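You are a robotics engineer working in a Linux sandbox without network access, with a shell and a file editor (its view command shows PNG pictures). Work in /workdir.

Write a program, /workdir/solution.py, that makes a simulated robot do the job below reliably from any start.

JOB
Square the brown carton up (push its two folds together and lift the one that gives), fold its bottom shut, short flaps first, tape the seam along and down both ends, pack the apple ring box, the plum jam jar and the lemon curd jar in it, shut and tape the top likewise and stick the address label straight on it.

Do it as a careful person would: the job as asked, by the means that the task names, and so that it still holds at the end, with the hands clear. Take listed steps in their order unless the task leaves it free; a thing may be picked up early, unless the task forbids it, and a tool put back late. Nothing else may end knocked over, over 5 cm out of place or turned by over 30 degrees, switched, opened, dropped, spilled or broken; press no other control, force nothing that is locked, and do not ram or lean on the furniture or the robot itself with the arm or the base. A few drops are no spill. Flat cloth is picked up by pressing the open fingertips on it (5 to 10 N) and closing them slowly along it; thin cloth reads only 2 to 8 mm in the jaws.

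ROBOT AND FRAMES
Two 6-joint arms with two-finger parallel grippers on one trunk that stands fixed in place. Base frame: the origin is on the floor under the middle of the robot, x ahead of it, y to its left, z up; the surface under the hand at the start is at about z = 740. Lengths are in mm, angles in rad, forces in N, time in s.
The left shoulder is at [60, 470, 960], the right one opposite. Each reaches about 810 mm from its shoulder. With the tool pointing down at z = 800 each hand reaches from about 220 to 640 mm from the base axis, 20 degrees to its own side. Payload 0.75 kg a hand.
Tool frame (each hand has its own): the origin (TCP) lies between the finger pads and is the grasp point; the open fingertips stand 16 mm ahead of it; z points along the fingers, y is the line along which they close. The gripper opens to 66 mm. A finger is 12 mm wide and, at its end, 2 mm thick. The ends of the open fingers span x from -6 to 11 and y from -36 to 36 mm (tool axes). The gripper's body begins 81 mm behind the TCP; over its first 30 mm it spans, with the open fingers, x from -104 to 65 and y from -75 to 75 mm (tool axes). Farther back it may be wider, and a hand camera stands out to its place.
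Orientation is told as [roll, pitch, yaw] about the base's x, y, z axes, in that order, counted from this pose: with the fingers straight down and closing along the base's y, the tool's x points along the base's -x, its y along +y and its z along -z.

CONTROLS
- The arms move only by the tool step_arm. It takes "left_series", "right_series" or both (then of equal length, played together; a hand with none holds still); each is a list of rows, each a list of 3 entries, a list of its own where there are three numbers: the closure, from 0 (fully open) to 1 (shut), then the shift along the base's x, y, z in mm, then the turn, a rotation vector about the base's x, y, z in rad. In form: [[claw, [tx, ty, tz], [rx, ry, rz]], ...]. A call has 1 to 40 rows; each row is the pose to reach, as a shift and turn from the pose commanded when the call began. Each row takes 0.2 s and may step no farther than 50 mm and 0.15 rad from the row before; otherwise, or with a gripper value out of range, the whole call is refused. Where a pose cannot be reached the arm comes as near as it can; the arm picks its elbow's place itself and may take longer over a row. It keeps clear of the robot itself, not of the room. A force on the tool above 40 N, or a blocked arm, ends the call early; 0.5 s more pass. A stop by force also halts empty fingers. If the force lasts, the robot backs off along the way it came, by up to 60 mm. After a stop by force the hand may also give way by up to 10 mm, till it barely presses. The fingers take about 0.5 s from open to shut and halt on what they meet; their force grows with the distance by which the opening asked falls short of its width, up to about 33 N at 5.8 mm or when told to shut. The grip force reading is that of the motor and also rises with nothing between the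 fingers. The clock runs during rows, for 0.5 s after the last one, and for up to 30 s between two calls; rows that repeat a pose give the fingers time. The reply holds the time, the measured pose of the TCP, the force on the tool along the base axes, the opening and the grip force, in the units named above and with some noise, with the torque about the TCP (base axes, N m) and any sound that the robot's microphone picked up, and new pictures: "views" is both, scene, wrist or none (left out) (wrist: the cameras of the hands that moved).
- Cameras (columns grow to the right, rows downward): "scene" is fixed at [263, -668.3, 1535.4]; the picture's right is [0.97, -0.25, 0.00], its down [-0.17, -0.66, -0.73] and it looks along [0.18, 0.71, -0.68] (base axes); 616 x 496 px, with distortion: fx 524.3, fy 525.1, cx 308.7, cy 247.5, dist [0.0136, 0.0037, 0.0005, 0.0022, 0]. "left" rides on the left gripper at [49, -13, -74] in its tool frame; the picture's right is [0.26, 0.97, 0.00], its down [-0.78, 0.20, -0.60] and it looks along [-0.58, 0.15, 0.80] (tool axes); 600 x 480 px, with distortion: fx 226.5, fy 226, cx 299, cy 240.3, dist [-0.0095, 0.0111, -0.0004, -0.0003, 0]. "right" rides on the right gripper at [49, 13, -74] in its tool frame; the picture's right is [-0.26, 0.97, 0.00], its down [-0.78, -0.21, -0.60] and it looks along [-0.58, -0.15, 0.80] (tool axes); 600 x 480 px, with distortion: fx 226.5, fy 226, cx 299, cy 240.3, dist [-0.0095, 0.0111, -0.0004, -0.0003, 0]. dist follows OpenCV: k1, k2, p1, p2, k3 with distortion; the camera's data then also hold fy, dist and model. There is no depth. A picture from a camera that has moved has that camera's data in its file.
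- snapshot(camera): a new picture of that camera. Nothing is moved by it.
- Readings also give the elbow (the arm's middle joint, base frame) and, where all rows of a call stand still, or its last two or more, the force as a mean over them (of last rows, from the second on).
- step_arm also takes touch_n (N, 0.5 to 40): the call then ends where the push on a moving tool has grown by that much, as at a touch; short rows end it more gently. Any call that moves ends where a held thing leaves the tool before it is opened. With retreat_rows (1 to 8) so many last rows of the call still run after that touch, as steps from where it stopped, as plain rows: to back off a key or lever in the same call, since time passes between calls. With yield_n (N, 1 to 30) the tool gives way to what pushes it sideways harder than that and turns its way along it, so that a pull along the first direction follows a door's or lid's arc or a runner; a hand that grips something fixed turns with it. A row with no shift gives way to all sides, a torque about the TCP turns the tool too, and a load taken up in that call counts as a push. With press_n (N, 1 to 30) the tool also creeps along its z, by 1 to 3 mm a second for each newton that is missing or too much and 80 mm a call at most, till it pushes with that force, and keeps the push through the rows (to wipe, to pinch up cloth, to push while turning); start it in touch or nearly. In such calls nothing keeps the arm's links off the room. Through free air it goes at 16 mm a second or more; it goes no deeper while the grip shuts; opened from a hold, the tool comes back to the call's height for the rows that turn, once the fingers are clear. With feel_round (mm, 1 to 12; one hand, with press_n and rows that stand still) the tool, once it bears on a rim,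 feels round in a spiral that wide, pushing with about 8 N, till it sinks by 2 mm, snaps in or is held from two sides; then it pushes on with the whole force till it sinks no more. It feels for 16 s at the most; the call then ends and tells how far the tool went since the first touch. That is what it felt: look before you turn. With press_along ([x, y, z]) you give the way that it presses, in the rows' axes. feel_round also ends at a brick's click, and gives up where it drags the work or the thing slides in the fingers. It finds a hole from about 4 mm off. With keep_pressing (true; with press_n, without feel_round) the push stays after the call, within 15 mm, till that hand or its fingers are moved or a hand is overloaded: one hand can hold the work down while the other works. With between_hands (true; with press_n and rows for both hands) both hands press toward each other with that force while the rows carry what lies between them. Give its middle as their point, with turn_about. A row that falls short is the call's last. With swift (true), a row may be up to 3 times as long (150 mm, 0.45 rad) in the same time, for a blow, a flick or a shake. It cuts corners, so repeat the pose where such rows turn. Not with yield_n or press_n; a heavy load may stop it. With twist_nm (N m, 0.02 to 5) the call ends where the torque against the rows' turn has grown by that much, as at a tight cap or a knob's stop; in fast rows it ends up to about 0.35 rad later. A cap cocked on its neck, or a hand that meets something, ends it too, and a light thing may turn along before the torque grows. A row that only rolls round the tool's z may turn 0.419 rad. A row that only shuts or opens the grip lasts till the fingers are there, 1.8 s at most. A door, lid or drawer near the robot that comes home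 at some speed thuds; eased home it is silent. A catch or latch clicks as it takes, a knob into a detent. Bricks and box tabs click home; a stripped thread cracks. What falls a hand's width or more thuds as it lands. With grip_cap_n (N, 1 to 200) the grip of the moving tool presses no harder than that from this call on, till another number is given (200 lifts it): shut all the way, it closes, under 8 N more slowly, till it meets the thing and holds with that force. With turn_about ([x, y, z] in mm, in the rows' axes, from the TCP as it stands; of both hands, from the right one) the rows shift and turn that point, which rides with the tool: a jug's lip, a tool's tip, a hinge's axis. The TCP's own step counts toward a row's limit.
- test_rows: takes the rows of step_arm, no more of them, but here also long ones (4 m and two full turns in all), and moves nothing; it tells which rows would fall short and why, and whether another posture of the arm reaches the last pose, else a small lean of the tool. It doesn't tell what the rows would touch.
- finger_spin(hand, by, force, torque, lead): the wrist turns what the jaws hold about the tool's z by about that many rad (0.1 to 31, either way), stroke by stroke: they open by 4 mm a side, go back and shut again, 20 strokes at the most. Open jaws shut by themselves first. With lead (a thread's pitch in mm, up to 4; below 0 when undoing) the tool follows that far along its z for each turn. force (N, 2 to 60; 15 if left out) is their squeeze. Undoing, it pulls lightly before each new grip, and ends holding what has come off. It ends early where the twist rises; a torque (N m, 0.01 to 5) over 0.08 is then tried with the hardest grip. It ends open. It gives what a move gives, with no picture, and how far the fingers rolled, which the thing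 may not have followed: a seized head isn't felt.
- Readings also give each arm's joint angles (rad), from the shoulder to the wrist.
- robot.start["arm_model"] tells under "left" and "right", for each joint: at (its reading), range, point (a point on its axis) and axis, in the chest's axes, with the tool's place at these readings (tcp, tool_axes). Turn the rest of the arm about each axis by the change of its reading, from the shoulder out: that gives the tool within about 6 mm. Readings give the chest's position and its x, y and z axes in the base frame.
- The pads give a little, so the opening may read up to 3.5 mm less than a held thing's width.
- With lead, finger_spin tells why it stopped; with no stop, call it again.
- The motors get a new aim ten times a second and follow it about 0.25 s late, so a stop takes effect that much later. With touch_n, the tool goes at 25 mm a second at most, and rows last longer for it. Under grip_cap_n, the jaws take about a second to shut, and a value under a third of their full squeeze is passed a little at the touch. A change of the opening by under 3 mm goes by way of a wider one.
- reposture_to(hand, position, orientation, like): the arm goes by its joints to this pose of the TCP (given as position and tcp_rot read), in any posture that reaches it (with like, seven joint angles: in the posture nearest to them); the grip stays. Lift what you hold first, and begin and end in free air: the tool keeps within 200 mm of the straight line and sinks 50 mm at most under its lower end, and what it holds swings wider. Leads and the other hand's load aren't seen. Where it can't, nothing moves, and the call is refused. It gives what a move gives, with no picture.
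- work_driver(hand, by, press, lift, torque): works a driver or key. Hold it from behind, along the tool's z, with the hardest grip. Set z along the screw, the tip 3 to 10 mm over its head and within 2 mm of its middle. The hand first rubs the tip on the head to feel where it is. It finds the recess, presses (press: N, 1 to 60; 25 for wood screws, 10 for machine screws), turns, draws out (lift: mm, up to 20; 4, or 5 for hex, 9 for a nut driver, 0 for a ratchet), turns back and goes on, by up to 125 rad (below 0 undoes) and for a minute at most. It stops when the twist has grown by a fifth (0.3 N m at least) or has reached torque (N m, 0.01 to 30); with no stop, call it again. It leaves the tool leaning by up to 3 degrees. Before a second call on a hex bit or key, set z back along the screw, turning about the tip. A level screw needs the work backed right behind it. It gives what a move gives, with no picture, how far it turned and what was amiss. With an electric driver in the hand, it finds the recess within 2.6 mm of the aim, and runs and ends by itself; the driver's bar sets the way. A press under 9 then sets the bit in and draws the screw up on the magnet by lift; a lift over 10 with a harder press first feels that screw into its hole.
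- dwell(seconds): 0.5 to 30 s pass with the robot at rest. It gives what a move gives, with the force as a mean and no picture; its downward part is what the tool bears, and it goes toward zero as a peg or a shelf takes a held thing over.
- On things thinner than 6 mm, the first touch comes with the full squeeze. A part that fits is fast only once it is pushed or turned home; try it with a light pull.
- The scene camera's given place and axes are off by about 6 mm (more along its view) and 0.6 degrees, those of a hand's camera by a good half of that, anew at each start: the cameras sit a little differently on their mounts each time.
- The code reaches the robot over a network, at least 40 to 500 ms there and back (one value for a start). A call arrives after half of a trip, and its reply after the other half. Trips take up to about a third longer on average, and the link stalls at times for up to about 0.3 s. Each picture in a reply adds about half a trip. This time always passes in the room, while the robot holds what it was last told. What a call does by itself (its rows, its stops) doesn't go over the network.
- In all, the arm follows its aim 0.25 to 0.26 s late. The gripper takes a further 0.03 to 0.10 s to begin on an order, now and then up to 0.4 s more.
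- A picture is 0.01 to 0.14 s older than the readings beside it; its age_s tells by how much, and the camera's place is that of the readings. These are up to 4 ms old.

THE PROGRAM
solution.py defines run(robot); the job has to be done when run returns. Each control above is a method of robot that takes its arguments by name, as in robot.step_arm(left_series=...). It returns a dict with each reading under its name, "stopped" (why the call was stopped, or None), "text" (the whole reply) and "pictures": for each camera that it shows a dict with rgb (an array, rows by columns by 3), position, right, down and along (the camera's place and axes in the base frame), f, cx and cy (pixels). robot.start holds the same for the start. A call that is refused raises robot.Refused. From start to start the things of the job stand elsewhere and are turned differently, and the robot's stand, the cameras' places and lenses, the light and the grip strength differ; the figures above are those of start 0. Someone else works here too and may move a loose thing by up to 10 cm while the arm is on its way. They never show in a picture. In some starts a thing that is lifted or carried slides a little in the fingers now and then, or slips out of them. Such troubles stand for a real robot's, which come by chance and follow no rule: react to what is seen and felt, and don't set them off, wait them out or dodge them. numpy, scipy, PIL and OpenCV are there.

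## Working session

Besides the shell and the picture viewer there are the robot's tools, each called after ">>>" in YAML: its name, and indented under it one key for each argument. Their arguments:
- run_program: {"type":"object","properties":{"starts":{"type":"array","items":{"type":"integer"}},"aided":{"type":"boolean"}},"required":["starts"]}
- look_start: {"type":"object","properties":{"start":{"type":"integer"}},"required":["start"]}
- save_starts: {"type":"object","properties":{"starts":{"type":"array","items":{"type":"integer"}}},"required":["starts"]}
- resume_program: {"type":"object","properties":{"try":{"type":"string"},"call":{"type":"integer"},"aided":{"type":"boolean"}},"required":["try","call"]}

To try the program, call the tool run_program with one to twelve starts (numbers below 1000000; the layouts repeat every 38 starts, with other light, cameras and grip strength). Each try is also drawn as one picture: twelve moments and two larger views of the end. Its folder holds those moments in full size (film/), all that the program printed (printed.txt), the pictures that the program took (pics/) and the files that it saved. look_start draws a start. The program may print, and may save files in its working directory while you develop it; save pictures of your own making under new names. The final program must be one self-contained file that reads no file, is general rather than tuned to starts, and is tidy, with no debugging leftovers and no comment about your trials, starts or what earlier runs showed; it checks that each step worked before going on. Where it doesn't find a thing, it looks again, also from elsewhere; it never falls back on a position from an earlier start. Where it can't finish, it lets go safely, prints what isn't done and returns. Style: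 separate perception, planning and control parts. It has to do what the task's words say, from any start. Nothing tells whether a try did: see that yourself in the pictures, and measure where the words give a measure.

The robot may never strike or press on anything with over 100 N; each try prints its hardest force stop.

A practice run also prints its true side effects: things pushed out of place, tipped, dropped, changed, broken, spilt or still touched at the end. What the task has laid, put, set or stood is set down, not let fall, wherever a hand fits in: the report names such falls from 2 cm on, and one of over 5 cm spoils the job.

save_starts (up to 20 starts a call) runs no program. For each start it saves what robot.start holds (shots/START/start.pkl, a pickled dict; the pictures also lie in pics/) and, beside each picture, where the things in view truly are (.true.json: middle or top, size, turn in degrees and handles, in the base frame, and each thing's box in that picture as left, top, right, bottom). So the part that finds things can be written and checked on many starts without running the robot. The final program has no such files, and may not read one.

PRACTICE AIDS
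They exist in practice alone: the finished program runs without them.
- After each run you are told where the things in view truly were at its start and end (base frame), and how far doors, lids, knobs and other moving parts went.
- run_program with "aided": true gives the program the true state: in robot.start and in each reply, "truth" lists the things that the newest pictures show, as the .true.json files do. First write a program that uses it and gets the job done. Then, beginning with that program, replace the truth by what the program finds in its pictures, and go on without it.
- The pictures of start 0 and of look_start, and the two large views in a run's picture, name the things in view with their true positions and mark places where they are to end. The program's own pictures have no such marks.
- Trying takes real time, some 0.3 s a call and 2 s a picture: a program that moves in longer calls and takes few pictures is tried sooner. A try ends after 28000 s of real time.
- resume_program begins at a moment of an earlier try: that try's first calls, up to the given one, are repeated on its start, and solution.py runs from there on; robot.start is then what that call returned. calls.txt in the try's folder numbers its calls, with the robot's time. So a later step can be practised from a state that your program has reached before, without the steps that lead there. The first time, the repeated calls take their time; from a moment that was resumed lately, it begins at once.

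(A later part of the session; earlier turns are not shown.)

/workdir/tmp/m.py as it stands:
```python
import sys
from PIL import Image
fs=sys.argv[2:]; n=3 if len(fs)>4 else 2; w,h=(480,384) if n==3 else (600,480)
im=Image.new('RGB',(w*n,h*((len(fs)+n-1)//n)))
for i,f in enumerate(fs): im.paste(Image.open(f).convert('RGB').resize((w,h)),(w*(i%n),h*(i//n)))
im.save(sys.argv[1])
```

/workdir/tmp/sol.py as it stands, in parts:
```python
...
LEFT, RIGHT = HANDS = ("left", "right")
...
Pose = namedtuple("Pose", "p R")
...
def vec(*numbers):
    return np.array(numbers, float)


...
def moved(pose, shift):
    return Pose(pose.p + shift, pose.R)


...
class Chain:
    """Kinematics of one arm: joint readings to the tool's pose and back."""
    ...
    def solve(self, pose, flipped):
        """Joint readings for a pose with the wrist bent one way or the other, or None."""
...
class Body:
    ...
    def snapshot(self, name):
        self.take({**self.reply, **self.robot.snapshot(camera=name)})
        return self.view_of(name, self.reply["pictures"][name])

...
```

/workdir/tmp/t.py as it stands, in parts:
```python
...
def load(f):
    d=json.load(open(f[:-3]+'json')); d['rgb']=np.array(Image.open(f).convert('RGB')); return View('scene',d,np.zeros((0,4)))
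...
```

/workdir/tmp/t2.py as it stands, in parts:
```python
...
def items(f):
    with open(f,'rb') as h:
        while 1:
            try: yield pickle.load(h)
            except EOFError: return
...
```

```bash
cd /workdir && cat tmp/L; cat dev/hook.py dev/x3.py; ls -d runs/08[0-3]* runs/07[6-9]* | tr '\n' ' '; grep -h "fold_left_flap" runs/081_*/printed.txt | head -14 | cut -c1-260
cp solution.py tmp/solution_085.py
cat > solution.py <<'EOF'
import numpy as np
def run(robot):
    s=robot.start
    print({k:v for k,v in s.items() if k not in('pictures','arm_model','truth','text')})
    print(s.get('text','')[:400])
    for c in 'scene','left','right':
        r=robot.snapshot(camera=c)
    for t in r.get('truth',[]): print(str(t)[:230])
    raise SystemError('probe only')
EOF
```

```text
#!/bin/bash
# L run from-pattern : compact log
f=$(ls -d /workdir/runs/$1*/log.txt | head -1)
awk -v p="$2" 'p==""||$0~p{on=1} on' $f | sed -e ':a;N;$!ba;s/\n  *T / T/g' | sed -e 's/^  */ /; s/(np.float64([0-9.]*)//; s/(0, 0, 0, 0)/O/g; s/(90, 90, 90, 90)/S/g; s/ lw=\(8[7-9]\|9[0-3]\)\b//' | cut -c1-${W:-220}


# ---------------------------------------------------------------- dev harness
import pickle,time,os,glob,copyreg
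np.set_printoptions(precision=1,suppress=True,linewidth=200)
_LOG=[None]
def log(*a):
    if _LOG[0] is None: _LOG[0]=open('log.txt','w')
    print(*a,file=_LOG[0],flush=True)
class Spy:
    def __init__(s,r):
        s.rips=0; s.r=r; s.start=r.start; s.Refused=r.Refused; s.n=0; s.T={}; s.seen=set(); s.o=r.start; s.see(r.start)
    def see(s,o):
        if o.get('truth'): s.seen=set()
        for t in o.get('truth') or []: k=t['name'].replace('brown carton ',''); s.T[k]=t; s.seen.add(k)
        x=[l for l in o.get('text','').split('\n') if l and not l.startswith(('left_','right_','left joints','right joints','time','chest','pictures','truth','taken','stopped: None'))]
        if x==['heard: rip']: s.rips=getattr(s,'rips',0)+1; x=[]
        if x and s.n: log('   txt #%d'%s.n,' | '.join(x)[:200])
        s.o={**s.o,**o}
    def __getattr__(s,k):
        if k.startswith('__'): raise AttributeError(k)
        f=getattr(s.r,k)
        def call(**a):
            try: o=f(**a)
            except s.Refused as e: log('   REFUSED',k,str(e)[:100]); raise
            s.n+=1; s.see(o); return o
        return call
def _pack(v):
    d=dict(v.__dict__); d['rgb']=cv2.imencode('.jpg',v.rgb[...,::-1],[1,98,cv2.IMWRITE_JPEG_SAMPLING_FACTOR,cv2.IMWRITE_JPEG_SAMPLING_FACTOR_444])[1]
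    return {k:(tuple(x) if isinstance(x,Pose) else x) for k,x in d.items() if k!='cache'}
def unpack(d):
    v=View.__new__(View); v.__dict__.update(d); v.rgb=cv2.imdecode(d['rgb'],1)[...,::-1].copy(); v.given=Pose(*d['given']); v.cache={}
    if 'tool' in d: v.tool=Pose(*d['tool'])
    return v
import io,traceback,sys
SPIED=['seam_is_taped']; TRACE=(); STOP=99; SKIP=(); VERBOSE=True; PATCH=[]
class _P(pickle.Pickler):
    def persistent_id(s,o):
        if isinstance(o,Spy): return 'robot'
        if isinstance(o,type) and globals().get(o.__name__) is o: return 'c'+o.__name__
def _dumps(o): f=io.BytesIO(); _P(f).dump(o); return f.getvalue()
def _loads(b,r):
    class U(pickle.Unpickler):
        def persistent_load(s,k): return r if k=='robot' else globals()[k[1:]]
    return U(io.BytesIO(b)).load()
def _i(v): return '['+' '.join('%.0f'%x for x in v)+']'
def _flaps(T): return ' '.join('%s=%.0f'%(k[0]+k.split()[1][0],t['now']) for k,t in sorted(T.items(),key=lambda kt:kt[0].split()[::-1]) if 'now' in t and (abs(t['now'])>1.5 and 'flap' in k or k=='left wall'))
def _true_carton(r):
    T=r.T
    if 'brown carton' not in T or 'back wall' not in T: return None
    a,b=vec(*T['brown carton']['centre']),vec(*T['back wall']['centre']); m=(a+b)/2
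    ax=vec(*T.get('front top flap',T['back wall'])['axis']); ax=ax if abs(ax[2])<.7 else vec(*T['left wall']['axis'])
    return vec(*m,wrapped(azimuth(ax),180),T['brown carton']['tilt'])
def _true_place(r,name):
    T=r.T
    if name==FLAT_CARTON:
        c=T.get('brown carton'); return c and vec(*(vec(*c['centre'])+heading(c['yaw'])*80)[:2],c['yaw'],c['centre'][2],c['tilt'])
    name=LABEL if name==STUCK_LABEL else name; t=T.get('blue tape gun' if name==GUN else name); return t and vec(*t['centre'][:2],t['yaw']+90*(name==LABEL),t['centre'][2],t['tilt'])
def _gun_err(v,ih,T):
    t=T.get('blue tape gun'); g=compose(v.tool,ih)
    if not t: return ''
    c=(vec(*t['centre'])-g.p)@g.R; h=(vec(*t['handles'][0])-g.p)@g.R
    return 'centre %s roller w %.1f'%(_i(c),c[2]+(c[2]-h[2])*139/94)
def _conv(c): return Carton(*c[:5],*[{'open':OPEN,'shut':SHUT,None:(None,None,None,None)}.get(x,x) for x in c[5:]])
def _old(job):
    job.body.__dict__.setdefault('sounds',[]); job.__dict__.setdefault('taken',None); job.__dict__.setdefault('gun_home',None)
    if job.scene and job.scene.carton: job.scene.carton=_conv(job.scene.carton)
def run(robot):
    r=Spy(robot); job=Job(r); first=0; states={}; kept=[]; t0=time.time()
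    def key(o): return (o['time'],*o['left_position'],*o['right_position'])
    if robot.start['time']>0:
        best=(25,)
        for f in sorted(glob.glob('/workdir/runs/*/state.pkl'))[::-1][:60]:
            for k,x in pickle.load(open(f,'rb')).items():
                e=np.abs(vec(*k[1:])-key(robot.start)[1:]).max()+abs(k[0]-robot.start['time'])/(1+.01*k[0])
                if e<best[0]: best=(e,f,x)
        first,r.n,T,job=_loads(best[2],r); r.T={**T,**r.T}; job.body.take(robot.start); _old(job); log('restored',best[:2],first)
    depth=[0]
    def hands(): return ' '.join('%s%s m%s F%s g%.0f'%(a.hand[0],_i(a.tip),_i(a.miss()),_i(a.force),a.gap) for a in job.body.arms.values())
    def wrap(name):
        f=getattr(Job,name)
        def g(s,*a,**k):
            log('%s> %s #%d t=%.0f'%(' '*depth[0],name,r.n,r.o['time']),*[x if isinstance(x,(str,int,float)) else x.hand if isinstance(x,Arm) else _i(x) if isinstance(x,np.ndarray) else '' for x in a]); depth[0]+=1
            try: out=f(s,*a,**k)
            finally: depth[0]-=1
            tc=_true_carton(r); log('%s< %s'%(' '*depth[0],name),out if out is not None else '',tc is not None and _i(tc),_flaps(r.T)); return out
        setattr(Job,name,g)
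    for n,f in list(vars(Job).items()):
        if callable(f) and n not in('__init__','steps','travel','space','spaces','pictures','rest','tour','clamp','trim_together','set_flaps','hold_gun','label_way','look_again','look_at_carton','look_at_gun','search','carry','leave_walls','reach_for_walls','roller_at','roll_to','find_near','find_anywhere','shows_elsewhere','reach_for','reach_for_gun','gun_is_seated','set_down') and not n.startswith('_'): wrap(n)
    def keep(tag,views,*more):
        kept.append((tag,r.n,[_pack(v) for v in views],{k:dict(t,seen=k in r.seen) for k,t in r.T.items()},*more))
        with open('views.pkl','ab') as f: pickle.dump(kept.pop(),f)
    G=globals(); _find,_fc,_fh,_go,_cal=find,find_carton,find_gun_in_hand,Body.go,calibrate
    def find_(views,name,*a,**k):
        x=_find(views,name,*a,**k); t=_true_place(r,name)
        log('     find #%d'%r.n,name,x is not None and _i(x),'err',x is not None and t is not None and np.r_[x[:2]-t[:2],wrapped(x[2]-t[2],180)*(len(KINDS[name].yaws)>1)],'true',t is not None and _i(t))
        if len(views)<5 or name==GUN: keep('find',views,name,a,k)
        return x
    def fc(views,c,span):
        x,f=_fc(views,c,span); t=_true_carton(r)
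        log('     carton #%d'%r.n,span,_i(x[:4]),'moved',_i(np.subtract(x[:3],c[:3])),'err',t is not None and np.subtract(x[:3],t[[0,1,3]]),'share %.2f n %d'%f[1:],c[4:],_flaps(r.T))
        keep('carton',views,tuple(c),span); return x,f
    def fh(view,exp):
        x=_fh(view,exp); log('     in hand #%d'%r.n,x and (x.p-exp.p,np.degrees(spin_of(x.R@exp.R.T))),x and _gun_err(view,x,r.T)); keep('hand',[view],tuple(exp)); return x
    def go(s,poses,*a,**k):
        try: _go(s,poses,*a,**k)
        finally:
            fr=[f for f in traceback.extract_stack()[:-1] if f.name not in('go','shift','grip','g','clamp')][-1]
            if VERBOSE and 'roll_along' not in [f.name for f in traceback.extract_stack()]: log('       #%d %s:%d'%(r.n,fr.name[:10],fr.lineno),hands())
            elif VERBOSE:
                c=job.scene.carton; g=compose(job.right.pose,job.in_hand); p=g.p+g.R@ROLLER-c.rim; F=job.right.force
                log('       ~%d'%r.n,_i([p@c.e,p@c.n,p[2]-2]),'F',_i([F@c.e,F@c.n,F[2]]),'ax %.0f %.0f'%(np.degrees(g.R[:,2]@c.e),np.degrees(g.R[2,2])),'rips',r.rips)
            if any(t in f.name for t in TRACE for f in traceback.extract_stack()):
                r.snapshot(camera='scene'); x=''
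                if job.in_hand is not None:
                    v=s.snapshot(RIGHT); ih=_fh(v,job.in_hand); c=job.scene.carton; T=r.T['blue tape gun']; rel=lambda p:_i([(p-c.rim)@c.e,(p-c.rim)@c.n,p[2]-c.rim[2]-2])
                    s_=turn(c.n,11.2)@unit(vec(*T['centre'])-T['handles'][0]); tr=vec(*T['centre'])+139*s_-50.5*np.cross(-c.n,s_)
                    g=ih and compose(job.right.pose,ih); x='roller true %s seen %s slant %.0f/%.0f'%(rel(tr),g and rel(g.p+g.R@ROLLER),-np.degrees(np.arcsin(s_@c.e)),-np.degrees(np.arcsin(g.R[:,0]@c.e)) if g else 99)
                tc=_true_carton(r); log('            T',tc is not None and _i(tc),_flaps(r.T),x)
    def cal(views,m):
        o=_cal(views,m); log('     cal',o[1],o[2]); return o
    def spy(name):
        f=G[name]
        def g(views,*a):
            x=f(views,*a); log('     %s #%d'%(name,r.n),x); keep(name,views,*[tuple(v) if isinstance(v,tuple) else v for v in a]); return x
        G[name]=g
    for name in SPIED: spy(name)
    G.update(find=find_,find_carton=fc,find_gun_in_hand=fh,calibrate=cal); Body.go=go
    for p in PATCH: p(job,r)
    steps=job.steps()
    for i,(what,step) in list(enumerate(steps))[first:]:
        reply=job.body.reply; job.body.reply=None; states[key(r.o)]=_dumps((i,r.n,r.T,job)); job.body.reply=reply; pickle.dump(states,open('state.pkl','wb'))
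        if i>STOP: return print('stop at',i,'#%d'%r.n)
        log('== %d %s #%d t=%.0f real=%.0f'%(i,what,r.n,r.o['time'],time.time()-t0))
        if i in SKIP: continue
        try: step()
        except (Trouble,robot.Refused) as e:
            w='/'.join('%s:%d'%(f.name,f.lineno) for f in traceback.extract_tb(e.__traceback__) if f.name not in('g','run'))
            log('FAIL',e,w); print('FAIL',i,'#%d'%r.n,str(e)[:100],w); job.pictures(job.left,job.right); return
        except Exception: log(traceback.format_exc()); print(traceback.format_exc()[-600:]); return
    log('== done #%d t=%.0f real=%.0f'%(r.n,r.o['time'],time.time()-t0)); print('done')
STOP=99
runs/076_start46 runs/077_start102 runs/077_start104 runs/077_start109 runs/077_start111 runs/077_start76 runs/077_start80 runs/077_start82 runs/077_start91 runs/077_start92 runs/077_start93 runs/077_start94 runs/077_start96 runs/078_start94 runs/079_start94 runs/080_start94 runs/081_start115 runs/081_start117 runs/081_start119 runs/081_start123 runs/081_start124 runs/081_start125 runs/081_start126 runs/081_start135 runs/081_start136 runs/081_start139 runs/081_start141 runs/081_start143 runs/082_start182 runs/082_start183 runs/082_start184 runs/082_start185 runs/082_start186 runs/082_start187 runs/082_start188 runs/082_start189 runs/082_start190 runs/082_start191 runs/082_start192 runs/082_start193 runs/083_start135 runs/083_start150 runs/083_start187 runs/083_start188 runs/083_start192 
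```

>>> resume_program:
  try: "085_start197"
  call: 241
  aided: true

```text
start 197: the program crashed; ended at 481 s after 3 calls; force stops 0; side effects: pc carton is still touched; pc carton left bottom is still touched; pc carton right bottom is still touched; pc carton front bottom is still touched; picture: runs/086_start197/film.png
truly, at the start (base frame, mm): brown carton middle [403.0, -236.0, 744.0], turned -76.0 degrees; apple ring box middle [372.0, -45.0, 771.0], turned -176.0 degrees; brown carton inside top [362.0, -246.0, 825.0], turned -76.0 degrees; plum jam jar middle [436.0, 156.0, 775.0], turned -167.0 degrees; lemon curd jar middle [328.0, 61.0, 775.0], turned 164.0 degrees; address label middle [554.0, 100.0, 815.0], turned -87.0 degrees; brown carton left bottom flap middle [314.0, -232.0, 750.0], turned to 0.0 degrees (shut 90.0, open 0.0); brown carton left wall middle [397.0, -211.0, 750.0], turned to 2.0 degrees (shut 90.0, open 0.0); brown carton front bottom flap middle [317.0, -257.0, 744.0], turned to 0.0 degrees (shut 90.0, open 0.0); brown carton left top flap middle [479.0, -191.0, 750.0], turned to 0.0 degrees (shut 90.0, open 0.0); brown carton front top flap middle [489.0, -215.0, 744.0], turned to 0.0 degrees (shut 90.0, open 0.0); label feeder middle [580.0, 102.0, 777.0], turned -87.0 degrees; brown carton back bottom flap middle [355.0, -412.0, 753.0], turned to 0.0 degrees (shut 90.0, open 0.0); brown carton back wall middle [441.0, -391.0, 753.0], turned to 178.0 degrees (shut 90.0, open 0.0); brown carton right bottom flap middle [364.0, -436.0, 747.0], turned to -0.0 degrees (shut 90.0, open 0.0); brown carton right wall middle [447.0, -416.0, 747.0], turned to 2.0 degrees (shut 90.0, open 0.0)
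truly, at the end (base frame, mm): brown carton middle [400.0, -61.0, 869.0], turned 162.0 degrees; apple ring box middle [327.0, 138.0, 771.0], turned -179.0 degrees; brown carton inside top [375.0, -138.0, 912.0], turned 162.0 degrees; plum jam jar middle [436.0, 156.0, 775.0], turned -167.0 degrees; address label middle [554.0, 100.0, 815.0], turned -87.0 degrees; brown carton front bottom flap middle [393.0, -84.0, 949.0], turned to 38.5 degrees (shut 90.0, open 0.0); brown carton left bottom flap middle [437.0, -157.0, 901.0], turned to 108.9 degrees (shut 90.0, open 0.0); brown carton right bottom flap middle [307.0, -117.0, 902.0], turned to 107.0 degrees (shut 90.0, open 0.0); brown carton back wall middle [343.0, -214.0, 870.0], turned to 92.5 degrees (shut 90.0, open 0.0); brown carton back bottom flap middle [343.0, -214.0, 959.0], turned to -1.2 degrees (shut 90.0, open 0.0); brown carton left wall middle [473.0, -170.0, 869.0], turned to 87.5 degrees (shut 90.0, open 0.0); brown carton right wall middle [270.0, -104.0, 869.0], turned to 87.5 degrees (shut 90.0, open 0.0); brown carton back top flap middle [345.0, -209.0, 782.0], turned to 8.7 degrees (shut 90.0, open 0.0); brown carton front top flap middle [401.0, -57.0, 780.0], turned to -6.1 degrees (shut 90.0, open 0.0); brown carton left top flap middle [473.0, -171.0, 785.0], turned to 0.0 degrees (shut 90.0, open 0.0); brown carton right top flap middle [270.0, -105.0, 785.0], turned to 0.2 degrees (shut 90.0, open 0.0)
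truly, parts that move: brown carton left bottom flap turns from 90 (shut) to 0 (open) degrees: 0 at the start, 0 to 109.6 on the way, 108.9 at the end; brown carton left wall turns from 90 (shut) to 0 (open) degrees: 2 at the start, 2 to 135 on the way, 87.5 at the end; brown carton front bottom flap turns from 90 (shut) to 0 (open) degrees: 0 at the start, -0.1 to 40.6 on the way, 38.5 at the end; brown carton left top flap turns from 90 (shut) to 0 (open) degrees: 0 at the start, 0 to 0 on the way, 0 at the end; brown carton front top flap turns from 90 (shut) to 0 (open) degrees: 0 at the start, -6.1 to 2.1 on the way, -6.1 at the end; brown carton back bottom flap turns from 90 (shut) to 0 (open) degrees: 0 at the start, -6 to 0 on the way, -1.2 at the end; brown carton back wall turns from 90 (shut) to 0 (open) degrees: 178 at the start, 45 to 178 on the way, 92.5 at the end; brown carton right bottom flap turns from 90 (shut) to 0 (open) degrees: -0 at the start, -0 to 107.2 on the way, 107 at the end
 'brown carton left bottom flap', 'centre': [437.0, -157.0, 901.0], 'handles': [[400.0, -170.0, 890.0]], 'moves': 'turns', 'axis': [-0.35, -0.94, 0.01], 'pivot': [474.0, -170.0, 914.0], 'now': 108.9, 'shut_open': [90.0, 0.
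{'name': 'brown carton right bottom flap', 'centre': [307.0, -117.0, 902.0], 'handles': [[345.0, -104.0, 892.0]], 'moves': 'turns', 'axis': [0.35, 0.94, -0.01], 'pivot': [270.0, -104.0, 914.0], 'now': 107.0, 'shut_open': [90.0, 0.
{'name': 'brown carton back wall', 'centre': [343.0, -214.0, 870.0], 'moves': 'turns', 'axis': [0.0, 0.01, 1.0], 'pivot': [244.0, -180.0, 870.0], 'now': 92.5, 'shut_open': [90.0, 0.0]}
{'name': 'brown carton back bottom flap', 'centre': [343.0, -214.0, 959.0], 'handles': [[311.0, -204.0, 991.0]], 'moves': 'turns', 'axis': [-0.95, 0.31, 0.0], 'pivot': [343.0, -214.0, 919.0], 'now': -1.2, 'shut_open': [90.0, 0.0]}
{'name': 'brown carton left wall', 'centre': [473.0, -170.0, 869.0], 'moves': 'turns', 'axis': [0.0, 0.01, 1.0], 'pivot': [444.0, -245.0, 870.0], 'now': 87.5, 'shut_open': [90.0, 0.0]}
{'name': 'brown carton right wall', 'centre': [270.0, -104.0, 869.0], 'moves': 'turns', 'axis': [0.0, 0.01, 1.0], 'pivot': [300.0, -30.0, 869.0], 'now': 87.5, 'shut_open': [90.0, 0.0]}
{'name': 'brown carton back top flap', 'centre': [345.0, -209.0, 782.0], 'handles': [[346.0, -205.0, 750.0]], 'moves': 'turns', 'axis': [0.95, -0.31, 0.0], 'pivot': [343.0, -215.0, 822.0], 'now': 8.6, 'shut_open': [90.0, 0.0]}
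{'name': 'brown carton front top flap', 'centre': [401.0, -57.0, 780.0], 'handles': [[402.0, -54.0, 748.0]], 'moves': 'turns', 'axis': [-0.95, 0.31, 0.0], 'pivot': [400.0, -61.0, 820.0], 'now': -6.1, 'shut_open': [90.0, 0.0]}
{'name': 'brown carton left top flap', 'centre': [473.0, -171.0, 785.0], 'handles': [[473.0, -172.0, 752.0]], 'moves': 'turns', 'axis': [0.35, 0.94, -0.01], 'pivot': [473.0, -171.0, 825.0], 'now': 0.0, 'shut_open': [90.0, 0.0]}
{'name': 'brown carton right top flap', 'centre': [270.0, -105.0, 785.0], 'handles': [[270.0, -105.0, 752.0]], 'moves': 'turns', 'axis': [-0.35, -0.94, 0.01], 'pivot': [270.0, -105.0, 825.0], 'now': 0.2, 'shut_open': [90.0, 0.0]}
Traceback (most recent call last):
  File "solution.py", line 9, in run
    raise SystemError('probe only')
SystemError: probe only
```

```bash
cd /workdir && cp tmp/solution_085.py solution.py; head -1 runs/086_start197/printed.txt | cut -c1-900; python3 tmp/m.py tmp/a.png $(ls runs/086_start197/pics/*.png | tail -3); for f in runs/081_*/log.txt; do awk '/> fold_left_flap/{on=1;k=0} on&&/fold_left_:/{k++; if(k>=4&&k<=7) printf "%s %s %s|", $6,$7,$8; if(k==6) s=$0} /< fold_left_flap/{on=0; print s}' $f | sed 's/  */ /g' | cut -c1-200; done
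```

```text
{'stopped': None, 'time': 480.4, 'left_position': [379.4, -52.1, 956.4], 'left_tcp_rot': [-0.911, 0.063, -0.005], 'left_wrist_force': [-3.2, 4.4, 24.4], 'left_moment': [0.26, 0.38, -0.14], 'left_finger_gap': 64.7, 'left_grasp_force': 0.0, 'left_joint angles': [0.838, 0.557, 0.0, 1.37, 0.977, 0.742, 0.269], 'left_elbow': [201.5, 314.0, 1183.0], 'right_position': [370.5, -154.0, 908.3], 'right_tcp_rot': [-0.063, 0.133, -1.929], 'right_wrist_force': [-1.0, -1.7, 2.4], 'right_moment': [-0.07, -0.01, -0.04], 'right_finger_gap': 64.6, 'right_grasp_force': 0.1, 'right_joint angles': [0.742, 0.316, 0.0, 1.669, 0.134, 1.07, 2.606], 'right_elbow': [173.0, -371.4, 1227.3], "left joints allow a turn about the tool's z of": [3.142, -2.793], "right joints allow a turn about the tool's z of": [0.349, -5.585], 'chest position': [-0.4, 0.2, 960.1], 'chest axes': [[1.0, 0.0, 0.0005], [0.0, 1.0, -0.0002], 
m[-1 -1 -0]|m[-1 1 -5]|m[-1 1 -4]|m[-0 -0 3]| #168 fold_left_:2241 l[376 -52 920] m[-1 1 -4] F[2 -1 8] g66 r[370 -149 891] m[5 3 15] F[2 -2 2] g65
m[-5 -3 -0]|m[1 3 -7]|m[0 3 -3]|m[2 1 4]| #579 fold_left_:2241 l[453 9 841] m[0 3 -3] F[3 0 8] g66 r[424 -82 824] m[4 2 3] F[-3 -4 14] g66
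m[1 -0 -3]|m[-4 -1 -4]|m[-4 0 -6]|m[-3 -1 2]| #175 fold_left_:2241 l[377 -51 922] m[-4 0 -6] F[2 0 11] g66 r[366 -145 891] m[5 4 15] F[-1 -3 2] g66
m[-3 -3 -1]|m[1 6 -7]|m[1 5 -5]|m[4 2 3]| #551 fold_left_:2241 l[452 12 843] m[1 5 -5] F[2 -1 9] g66 r[426 -79 824] m[1 3 3] F[-2 -2 15] g66
m[-0 -0 -1]|m[-2 1 -5]|m[-2 0 -4]|m[-1 -2 5]| #151 fold_left_:2241 l[378 -54 920] m[-2 0 -4] F[-0 2 9] g66 r[369 -145 891] m[7 0 14] F[1 0 4] g66
m[0 -1 -1]|m[1 3 -5]|m[1 2 -3]|m[1 -1 4]| #193 fold_left_:2241 l[374 -52 919] m[1 2 -3] F[-1 0 9] g66 r[367 -144 890] m[7 1 15] F[1 -0 2] g64
m[-1 -1 -0]|m[1 4 -5]|m[2 3 -3]|m[3 2 3]| #643 fold_left_:2241 l[449 10 841] m[2 3 -3] F[2 -1 9] g66 r[424 -84 824] m[3 3 3] F[1 -2 14] g66
m[-0 0 -1]|m[1 2 -4]|m[1 3 -3]|m[-0 -1 4]| #149 fold_left_:2241 l[380 -58 920] m[1 3 -3] F[0 -0 9] g65 r[370 -147 893] m[9 -1 13] F[-1 -0 2] g66
m[-3 -3 -0]|m[1 5 -7]|m[2 4 -5]|m[3 2 5]| #551 fold_left_:2241 l[452 8 843] m[2 4 -5] F[2 0 10] g66 r[425 -81 825] m[2 2 2] F[-0 -3 15] g66
m[-1 -1 -2]|m[1 1 -5]|m[1 2 -4]|m[0 0 4]| #218 fold_left_:2241 l[365 -45 921] m[1 2 -4] F[0 -0 9] g66 r[366 -145 890] m[3 6 15] F[1 -1 0] g64
m[-1 -3 -0]|m[1 4 -12]|m[-0 3 -3]|m[1 2 4]| #616 fold_left_:2241 l[447 15 840] m[-0 3 -3] F[2 0 9] g66 r[419 -74 824] m[3 0 3] F[1 -1 16] g66
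m[-2 -1 -3]|m[1 4 -5]|m[1 3 -3]|m[-1 -1 2]| #217 fold_left_:2241 l[374 -52 920] m[1 3 -3] F[1 -1 10] g66 r[368 -142 891] m[8 1 14] F[1 -0 3] g64
m[-1 -2 -0]|m[1 4 -6]|m[-0 4 -5]|m[2 2 2]| #717 fold_left_:2241 l[445 9 843] m[-0 4 -5] F[1 0 8] g65 r[416 -79 825] m[4 2 2] F[-2 -4 17] g66
m[1 1 -1]|m[2 3 -6]|m[1 3 -4]|m[0 -1 4]| #150 fold_left_:2241 l[378 -56 920] m[1 3 -4] F[1 -1 9] g66 r[372 -151 892] m[4 5 13] F[-1 -3 1] g65
m[-1 -2 -0]|m[1 5 -6]|m[0 4 -4]|m[2 2 4]| #551 fold_left_:2241 l[452 9 842] m[0 4 -4] F[1 1 9] g66 r[427 -83 825] m[1 2 3] F[-5 -6 13] g66
m[-0 0 -2]|m[4 3 -1]|m[2 4 -6]|m[0 -0 3]| #174 fold_left_:2241 l[379 -62 922] m[2 4 -6] F[-0 0 10] g66 r[365 -144 893] m[8 -1 13] F[0 -2 3] g66
m[-1 -2 -0]|m[2 4 -7]|m[0 2 -4]|m[-0 -0 3]| #174 fold_left_:2241 l[376 -58 921] m[0 2 -4] F[1 -1 9] g66 r[370 -151 891] m[6 3 15] F[2 -2 3] g65
m[-2 -2 -0]|m[1 4 -5]|m[2 4 -4]|m[3 2 3]| #680 fold_left_:2241 l[452 5 842] m[2 4 -4] F[3 -1 9] g66 r[418 -83 822] m[7 0 5] F[-2 -4 14] g66
m[-1 1 0]|m[0 2 -3]|m[-0 1 -5]|m[-1 -0 3]| #176 fold_left_:2241 l[374 -56 921] m[-0 1 -5] F[0 -0 8] g66 r[368 -149 890] m[6 3 15] F[1 -3 2] g64
m[-2 -2 -1]|m[0 3 -7]|m[1 2 -5]|m[3 1 4]| #595 fold_left_:2241 l[450 9 843] m[1 2 -5] F[2 0 9] g66 r[424 -83 826] m[2 2 1] F[-1 -3 14] g66
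m[-1 -1 -2]|m[-1 2 -5]|m[0 2 -4]|m[0 -1 4]| #196 fold_left_:2241 l[374 -60 921] m[0 2 -4] F[1 -1 9] g66 r[364 -146 892] m[10 1 14] F[-0 -1 3] g66
m[-1 -1 -2]|m[-0 5 -8]|m[1 4 -4]|m[3 2 2]| #620 fold_left_:2241 l[454 8 842] m[1 4 -4] F[2 0 9] g66 r[423 -82 824] m[4 2 3] F[-2 -3 8] g66
```

View /workdir/tmp/a.png

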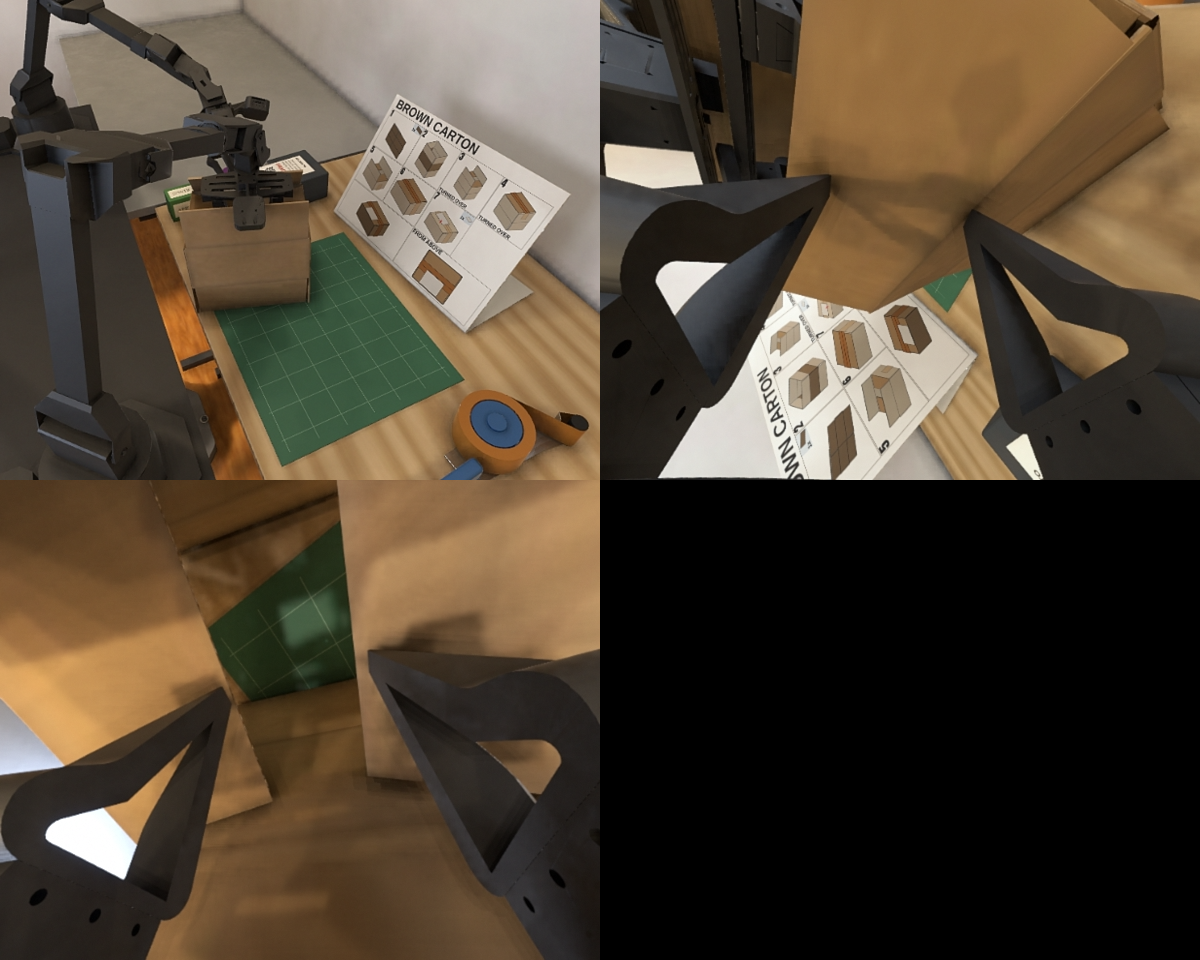

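View /workdir/runs/085_start188/film.png

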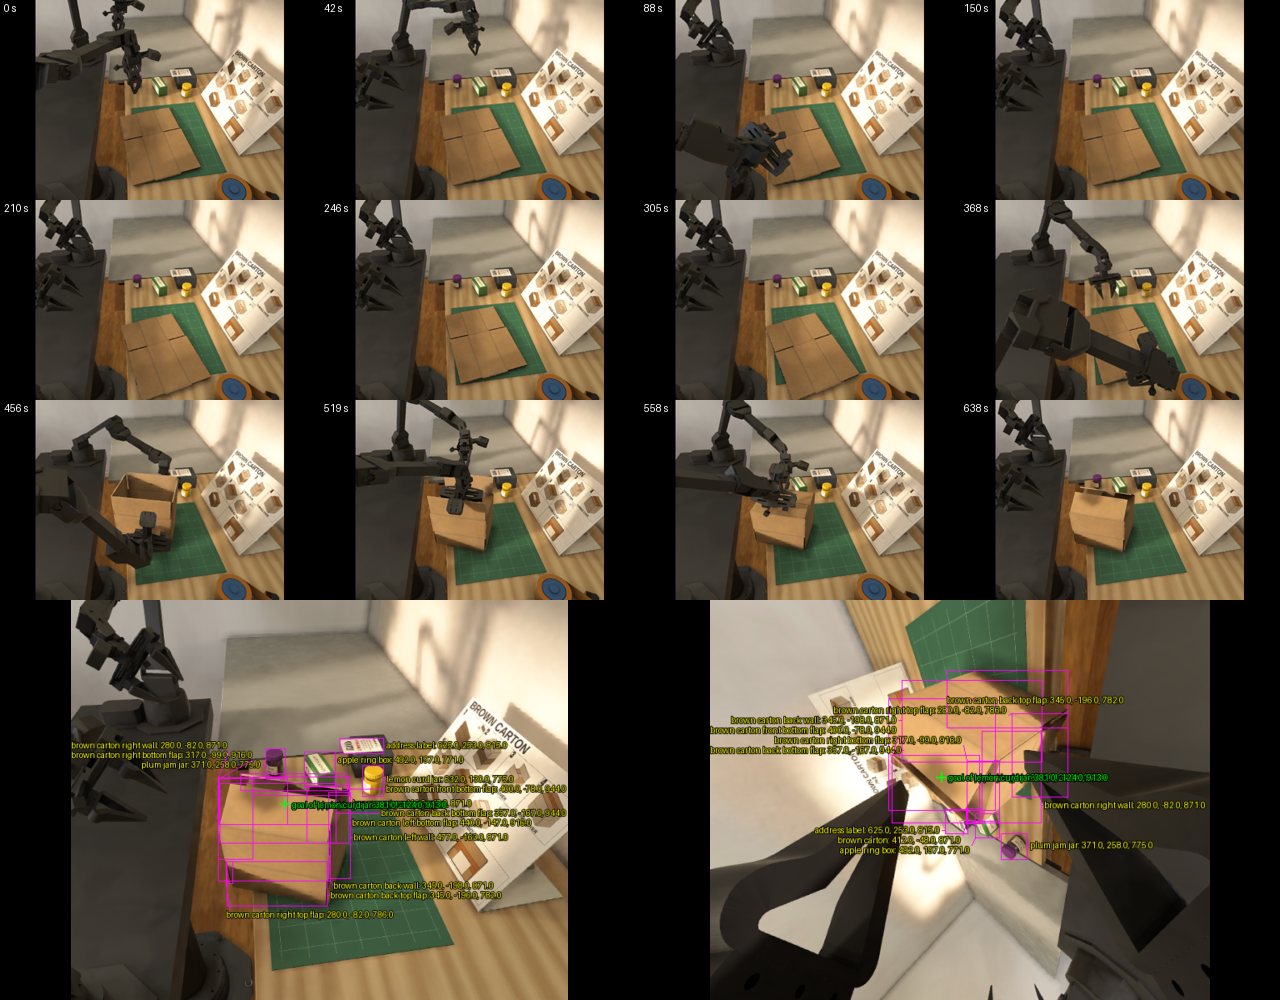

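```bash
cd /workdir; sed -n 240,285p runs/085_start188/calls.txt | tr '\n' ';'; echo; for f in runs/081_*/log.txt; do awk '/> fold_left_flap/{on=1;k=0} on&&/carton #/{k++; if(k==2) print} /< fold_left_flap/{on=0}' $f | sed 's/.*err/err/; s/share.*) //' | cut -c1-120; done | head -24; W=170 tmp/L 081_start115 '> take_gun' | head -22; grep -n "def look_again" -A32 src/6_job.py; grep -n "def let_go_safely\|def give_up\|^def run" -A28 src/6_job.py; grep -n "def at_gun" -B14 -A18 src/4_plan.py; ls runs/085_start188/pics | tail -14; python3 tmp/m.py tmp/b.png runs/085_start188/pics/{292_right,303_right,307_right}.png; for i in 292 303 307; do python3 -c "
import json;d=json.load(open('runs/085_start188/pics/${i}_right.json'));print({k:d[k] for k in d if k in('position','along','down','time')})"; done
```

```text
240 544.3 s step_arm;241 544.4 s snapshot;242 544.7 s snapshot;243 545.0 s snapshot;244 548.5 s step_arm;245 550.1 s step_arm;246 551.5 s step_arm;247 553.0 s step_arm;248 554.5 s step_arm;249 556.0 s step_arm;250 557.5 s step_arm;251 557.7 s snapshot;252 558.0 s snapshot;253 558.3 s snapshot;254 561.5 s step_arm;255 565.2 s step_arm;256 567.1 s step_arm;257 568.8 s step_arm;258 570.5 s step_arm;259 572.0 s step_arm;260 574.5 s step_arm;261 578.1 s step_arm;262 578.3 s snapshot;263 578.6 s snapshot;264 582.9 s step_arm;265 584.8 s step_arm;266 588.7 s step_arm;267 590.4 s step_arm;268 591.5 s step_arm;269 592.7 s step_arm;270 594.4 s dwell;271 595.7 s step_arm;272 597.8 s step_arm;273 600.0 s step_arm;274 600.2 s snapshot;275 607.6 s step_arm;276 608.7 s step_arm;277 608.9 s snapshot;278 615.7 s step_arm;279 617.5 s step_arm;280 619.2 s dwell;281 629.6 s step_arm;282 631.5 s step_arm;283 632.6 s step_arm;284 638.4 s step_arm;
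err [-0.7 -0.   0.5] fb=29 lb=114 rb=103 bt=2 lw=90
err [-0.7 -0.5  0.1] bb=90 fb=90 lb=90 rb=90 ft=28 lt=101 rt=101 lw=88
err [-1.6  0.9 -0.6] fb=25 lb=112 rb=105 bt=2 lw=88
err [-0.5  0.3 -0. ] bb=90 fb=90 lb=90 rb=90 ft=27 lt=101 rt=101 lw=88
err [-3.7 -0.   0.2] fb=26 lb=111 rb=108 bt=3 lw=89
err [-1.3 -1.5  0.8] fb=30 lb=112 rb=105 bt=3 lw=88
err [-2.6  0.9  0.1] bb=90 fb=90 lb=90 rb=90 ft=31 lt=100 rt=101 lw=88
err [-1.8  1.9  0.2] fb=28 lb=110 rb=110 bt=4 lw=87
err [-1.7  0.7 -0.1] bb=90 fb=90 lb=90 rb=90 ft=29 lt=102 rt=101 lw=88
err [-1.6  0.1  0.1] lb=113 rb=100 bt=2 lw=91
err [ 1.   0.4 -0.6] bb=90 fb=90 lb=90 rb=90 ft=29 lt=102 rt=101 lw=88
err [-1.2 -3.4  0.7] fb=27 lb=114 rb=106 bt=3 lw=89
err [-1.7 -1.9  0.2] bb=90 fb=90 lb=90 rb=90 bt=-7 ft=29 lt=103 rt=101 lw=88
err [ 0.9  1.7 -0.5] fb=31 lb=112 rb=104 bt=2 lw=90
err [1.  2.2 0. ] bb=90 fb=90 lb=90 rb=90 ft=30 lt=100 rt=101 lw=88
err [ 5.2  2.5 -1.2] fb=27 lb=109 rb=109 bt=6 lw=88
err [ 4.1 -3.6  0.1] fb=30 lb=112 rb=104 bt=3 lw=88
err [ 5.  -2.8  0.1] bb=90 fb=90 lb=90 rb=90 bt=-4 ft=30 lt=103 rt=101 lw=88
err [ 1.7 -3.   0.6] fb=30 lb=113 rb=104 bt=3 lw=89
err [ 0.7 -1.8 -0.1] bb=90 fb=90 lb=90 rb=90 ft=30 lt=100 rt=100 lw=88
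err [ 0.1  0.1 -1. ] fb=25 lb=110 rb=109 bt=6 lw=87
err [-0.3 -1.9 -0.5] bb=90 fb=90 lb=90 rb=90 ft=30 lt=100 rt=101 lw=88
 > take_gun #191 t=410
 find #194 tape gun [460 -489 -0] err [ 1.5 -2.1  0.6] true [459 -487 -1 769 0]
 #195 reach_for_:2321 l[338 -107 927] m[2 1 -4] F[0 -0 22] g66 r[431 -506 787] m[-1 2 0] F[-3 1 2] g46
 find #197 tape gun [460 -489 -0] err [ 1.4 -2.2  0.7] true [459 -487 -1 769 0]
 #198 take_gun:2331 l[337 -107 927] m[2 1 -4] F[0 1 20] g66 r[431 -504 752] m[0 -1 0] F[-2 0 3] g46
 #199 take_gun:2333 l[337 -107 927] m[2 1 -4] F[0 -0 21] g66 r[431 -505 752] m[-1 0 0] F[-1 0 3] g22
 #200 take_gun:2335 l[337 -107 927] m[2 1 -4] F[-0 0 23] g66 r[428 -502 775] m[2 -3 3] F[2 -0 -10] g22
 in hand #201 (array([-2.8, -1.5,  2.9]), array([ 0.6, -6.3, -0.4])) centre [-0 0 1] roller w 1.8
 #202 take_gun:2339 l[337 -107 927] m[2 1 -4] F[0 0 21] g66 r[428 -502 820] m[2 -4 2] F[2 -1 -9] g22
 < take_gun True [371 -117 871 -20 90] bb=90 fb=90 lb=90 rb=90 bt=3 ft=4
 > run_tape #202 t=435
 in hand #205 (array([ 0.9,  0.7, -1.3]), array([-0.5,  0.1, -0.2])) centre [-2 1 -1] roller w -0.5
 carton #208 24 [371 -120 -19 1] moved [1 -5 0] err [ 0.4 -2.7  1. ] share 0.65 n 129 (1, S, O) bb=90 fb=90 lb=90 rb=90 bt=3 ft=4
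 #209 run_tape:2420 l[337 -107 927] m[2 1 -4] F[-0 0 22] g66 r[538 -160 1030] m[2 3 6] F[9 4 -2] g22
 #210 roll_to:2390 l[337 -107 927] m[2 1 -4] F[0 -1 22] g66 r[530 -154 1036] m[0 -1 1] F[7 3 -3] g22
 #211 roll_to:2390 l[337 -107 927] m[2 1 -4] F[-1 -1 22] g66 r[504 -145 1040] m[-0 1 1] F[13 1 -3] g23
 > roll_along #211 t=455   90 6
 ~212 [101 -1 -35] F [6 1 -8] ax 2 1 rips 1
 ~213 [101 2 -25] F [6 0 -7] ax 2 0 rips 2
 ~214 [101 -0 -18] F [8 1 -6] ax 2 1 rips 2
 ~215 [101 -0 -9] F [5 -1 -8] ax 2 0 rips 3
 ~216 [99 2 6] F [1 -4 -4] ax 2 -0 rips 4
117:    def look_again(self, name, *arms):
118-        """Find a thing anew from where the hands are; tells how far it is from where it was."""
119-        before, views = self.scene.places[name], self.pictures(*arms)
120-        place = self.find_near(name, views)
121-        if place is None:
122-            self.search(name, views)
123-            return np.inf
124-        self.scene.places[name] = place
125-        return gone(name, before, place)
126-
127-    def shows_elsewhere(self, name, views, half=110):
128-        """Whether a thing is seen at another place, which is then noted; a hidden thing keeps its place."""
129-        place = self.find_near(name, views)
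130-        if place is None:
131-            place = self.find_near(name, views, half)
132-        if place is None or gone(name, self.scene.places[name], place) < 12:
133-            return False
134-        self.scene.places[name] = place
135-        return True
136-
137-    def look_round(self):
138-        """Draw both hands back and see whether the things still are where they were."""
139-        self.rest(self.right)
140-        self.rest(self.left)
141-        views = self.pictures(self.left, self.right)
142-        for name in list(self.scene.places):
143-            self.shows_elsewhere(name, views)
144-
145-    def look_at_carton(self, *arms, free=(), held=False):
146-        """Find the opened carton anew and tell how far it went; free hands may be moved for that.
147-
148-        A carton that a hand holds cannot have gone far, so it keeps its place if it is hard to see.
149-        """
924:    def give_up(self):
925-        """Put back what is held and draw both hands away, as far as that can be done."""
926-        def lift(arm):
927-            arm.go(moved(arm.pose, Z * 60), push=ZERO, step=10)
928-
929-        def put_back(arm, pose):
930-            self.travel(arm, moved(pose, Z * 40))
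931-            self.set_down(arm, pose)
932-            lift(arm)
933-
934-        moves = [lambda: lift(self.right), lambda: lift(self.left),
935-                 lambda: self.in_hand and self.put_gun_back(), lambda: self.taken and put_back(*self.taken),
936-                 lambda: self.rest(self.right), lambda: self.rest(self.left)]
937-        for move in moves if self.scene else ():
938-            with suppress(Trouble, self.body.robot.Refused):
939-                move()
940-
941-
942:def run(robot):
943-    job = Job(robot)
944-    steps = job.steps()
945-    for i, (_, step) in enumerate(steps):
946-        try:
947-            step()
948-        except (Trouble, robot.Refused) as trouble:
949-            print(f"Stopped: {trouble}. Not done: {', '.join(what for what, _ in steps[i:])}.")
950-            return job.give_up()
951-    print("The carton is packed, taped and labelled.")
381-
382-
383-def compose(a, b):
384-    return Pose(a.p + a.R @ b.p, a.R @ b.R)
385-
386-
387-def inverse(a):
388-    return Pose(-a.p @ a.R, a.R.T)
389-
390-
391-def lying_gun(place):
392-    return Pose(level(place, GUN_HEIGHT), turn(Z, place[2]))
393-
394-
395:def at_gun(chain, place, in_hand, near=None):
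396-    """Pose that holds the lying gun, turned a little to keep off the joints' limits and near a posture."""
397-    def room(pose):
398-        postures = [chain.solve(moved(pose, Z * z), False) for z in (0, 60)]
399-        least = min(0.1, *map(chain.room, postures))
400-        return -1 if least > 0 and near is not None and np.abs(postures[1] - near).max() > 1 else least
401-
402-    p, R = compose(lying_gun(place), inverse(in_hand))
403-    return max((Pose(p, turn(Z, turned) @ R) for turned in (0, 3, -3, 6, -6, 9, -9)), key=room)
404-
405-
406-def plan_fetching(space, place, home):
407-    """Poses that take the gun by its handle, with any grip that reaches it, and lay it down at home; or None."""
408-    def grip(at, cant):
409-        return compose(lying_gun(at), Pose(GUN_GRIP.p, turn(X, cant) @ lean(X, tilt) @ turn(Z, spin)))
410-
411-    for cant, tilt, spin in itertools.product((0, 8, -8, 15, -15, 22, -22), (45, 20, 0, -20, -40), (180, 0)):
412-        start, end = grip(place, cant), grip(home, 0)
413-        if space.allows([moved(pose, Z * up) for pose, up in (
280_scene.json
280_scene.png
281_left.json
281_left.png
282_right.json
282_right.png
291_scene.json
291_scene.png
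292_right.json
292_right.png
303_right.json
303_right.png
307_right.json
307_right.png
{'position': [516.1, -478.6, 910.3], 'down': [0.7689, -0.2267, 0.5978], 'along': [0.5943, -0.0913, -0.799]}
{'position': [410.2, -477.3, 918.6], 'down': [0.7069, -0.3516, 0.6137], 'along': [0.5832, -0.2014, -0.787]}
{'position': [404.1, -477.2, 903.7], 'down': [0.7365, -0.3557, 0.5754], 'along': [0.543, -0.1962, -0.8165]}
```

```bash
cd /workdir && grep -n "GUN_GRIP =" -B2 -A2 src/*.py; grep -n "^def trace" -A16 src/4_plan.py; grep -n "def region" -A16 src/*.py; grep -n "    def rest" -A22 src/6_job.py; grep -n "def allows" -B22 -A12 src/4_plan.py; grep -n "^def lean" -A5 src/*.py; grep -n "def room" -A8 src/0*.py; grep -n "^LIMITS\|^RANGE" -A2 src/0*.py
cat > tmp/q.py <<'EOF'
import json,glob,runpy,numpy as np
G=runpy.run_path('/workdir/solution.py'); globals().update(G); np.set_printoptions(precision=2,suppress=True,linewidth=150)
ch=Chain(RIGHT)
def tool(f):
    d=json.load(open(f)); C=np.array([d['right'],d['down'],d['along']]).T
    M=np.array([[-0.26,0.97,0],[-0.78,-0.21,-0.6],[-0.58,-0.15,0.8]]).T
    R=Rotation.from_matrix(C@np.linalg.inv(M)).as_matrix(); return Pose(np.array(d['position'])-R@vec(49,13,-74),R)
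for i in 292,303,307:
    t=tool(f'runs/085_start188/pics/{i}_right.json'); print(i,t.p,t.R[:,0],t.R[:,2],np.degrees(ch.solve(t,False)),np.degrees(ch.solve(moved(t,-Z*60),False)))
EOF
python3 tmp/q.py; grep -h "find.*tape gun" runs/08[34]_start{188,150}/log.txt | head -4; python3 tmp/m.py tmp/b.png runs/085_start188/pics/{280,291}_scene.png runs/085_start188/pics/292_right.png
```

```text
src/4_plan.py-378-
src/4_plan.py-379-
src/4_plan.py:380:GUN_GRIP = Pose(vec(-41, -16, -6), lean(X, 45) @ turn(Z, 180))    # the tool in the gun's frame
src/4_plan.py-381-
src/4_plan.py-382-
src/4_plan.py:51:    def region(self, name):
src/4_plan.py-52-        """The middle and the half width of the part of the table where a thing belongs."""
src/4_plan.py-53-        side = {FLAT_CARTON: 0, GUN: -1}.get(name, 1)
src/4_plan.py-54-        return self.mat + Y * 330 * side, 230 if side > 0 else 160
src/4_plan.py-55-
src/4_plan.py-56-    def spot(self, rolls):
src/4_plan.py-57-        """Place (x, y, yaw) where the hands can work on the carton, clear of the goods on the table.
src/4_plan.py-58-
src/4_plan.py-59-        For taping it is turned, which keeps the right wrist from coming straight.
src/4_plan.py-60-        """
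src/4_plan.py-61-        if not any(name in self.places for name in GOODS):
src/4_plan.py-62-            return vec(430, -55, -30)
src/4_plan.py-63-        return vec(max(392, self.edge + 72), *((-120, 0), (-125, -18), (-120, 0), (-145, 0))[rolls])
src/4_plan.py-64-
src/4_plan.py-65-    @property
src/4_plan.py-66-    def furniture(self):
src/4_plan.py-67-        x, y, _ = self.mat
51:    def rest(self, arm):
52-        """Draw a hand back to where it hides nothing and its camera has the work in view."""
53-        side = -arm.chain.sign
54-        pose = viewpoint(vec(105, -25 + 245 * side, 1085), vec(410, -90 + 100 * side, 820), -90 * side)
55-        self.travel(arm, pose, flipped=False, closure=0)
56-
57-    def tour(self, arm, target, count, solids=None):
58-        """Pictures of a target from different sides."""
59-        solids = solids or self.scene.solids()
60-        options = [option for distance in (330, 400)
61-                   for option in viewpoints(self.body.space(arm, solids, 0), target, distance, (8, 25, 42))]
62-        for _, pose in varied(options, arm.goal, count) if options else ():
63-            try:
64-                self.body.travel(arm, pose, solids, False, 0)
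65-            except Unreachable:
66-                continue
67-            yield self.body.snapshot(arm.hand)
68-
69-    def survey(self):
70-        """Calibrate the arms and cameras on the mat, and find the things round it."""
71-        first = self.pictures()
72-        mat = rough_mat(first)
73-        if mat is None:
src/0_geometry.py:106:def lean(toward, tilt):
src/0_geometry.py-107-    """Tool axes with the fingers down, tilted toward a heading and closing across it."""
src/0_geometry.py-108-    z, y = toward * sin(tilt) - Z * cos(tilt), np.cross(Z, toward)
src/0_geometry.py-109-    return np.column_stack([np.cross(y, z), y, z])
src/0_geometry.py-110-
src/0_geometry.py-111-
191:    def room(self, q):
192-        """How far a posture is from the nearest joint limit and from a straight elbow."""
193-        return -1.0 if q is None else float(min((q - self.LOW).min(), (self.HIGH - q).min(), (q[2] - 0.2) / 4.5))
194-
195-    def balls(self, q, hand_balls):
196-        """Middles and radii of balls that cover the arm and its hand."""
197-        elbow, wrist, p, R = self.links(np.atleast_2d(q))
198-        k = np.linspace(0, 1, 7)[:, None]
199-        middles = np.concatenate([self.shoulder + k[3:6] * (elbow - self.shoulder)[:, None],
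292 [ 566.57 -486.07  836.53] [-1.   -0.02 -0.02] [ 0.02  0.06 -1.  ] [-3.19 37.75 76.74  3.86 64.83 -6.08] [-3.19 43.57 78.62  4.16 57.14 -6.7 ]
303 [ 459.88 -494.18  845.85] [-0.99  0.15 -0.04] [ 0.04  0.05 -1.  ] [ -4.9   18.57 108.26   3.7   50.95   1.58] [ -4.9   26.12 110.36   4.35  41.32   0.64]
307 [ 450.07 -493.61  828.44] [-0.99  0.15  0.01] [-0.01  0.05 -1.  ] [ -5.    20.62 109.04   3.87  51.01   1.39] [ -5.    28.57 110.49   4.53  41.64   0.44]grep: runs/08[34]_start150/log.txt: No such file or directory
```

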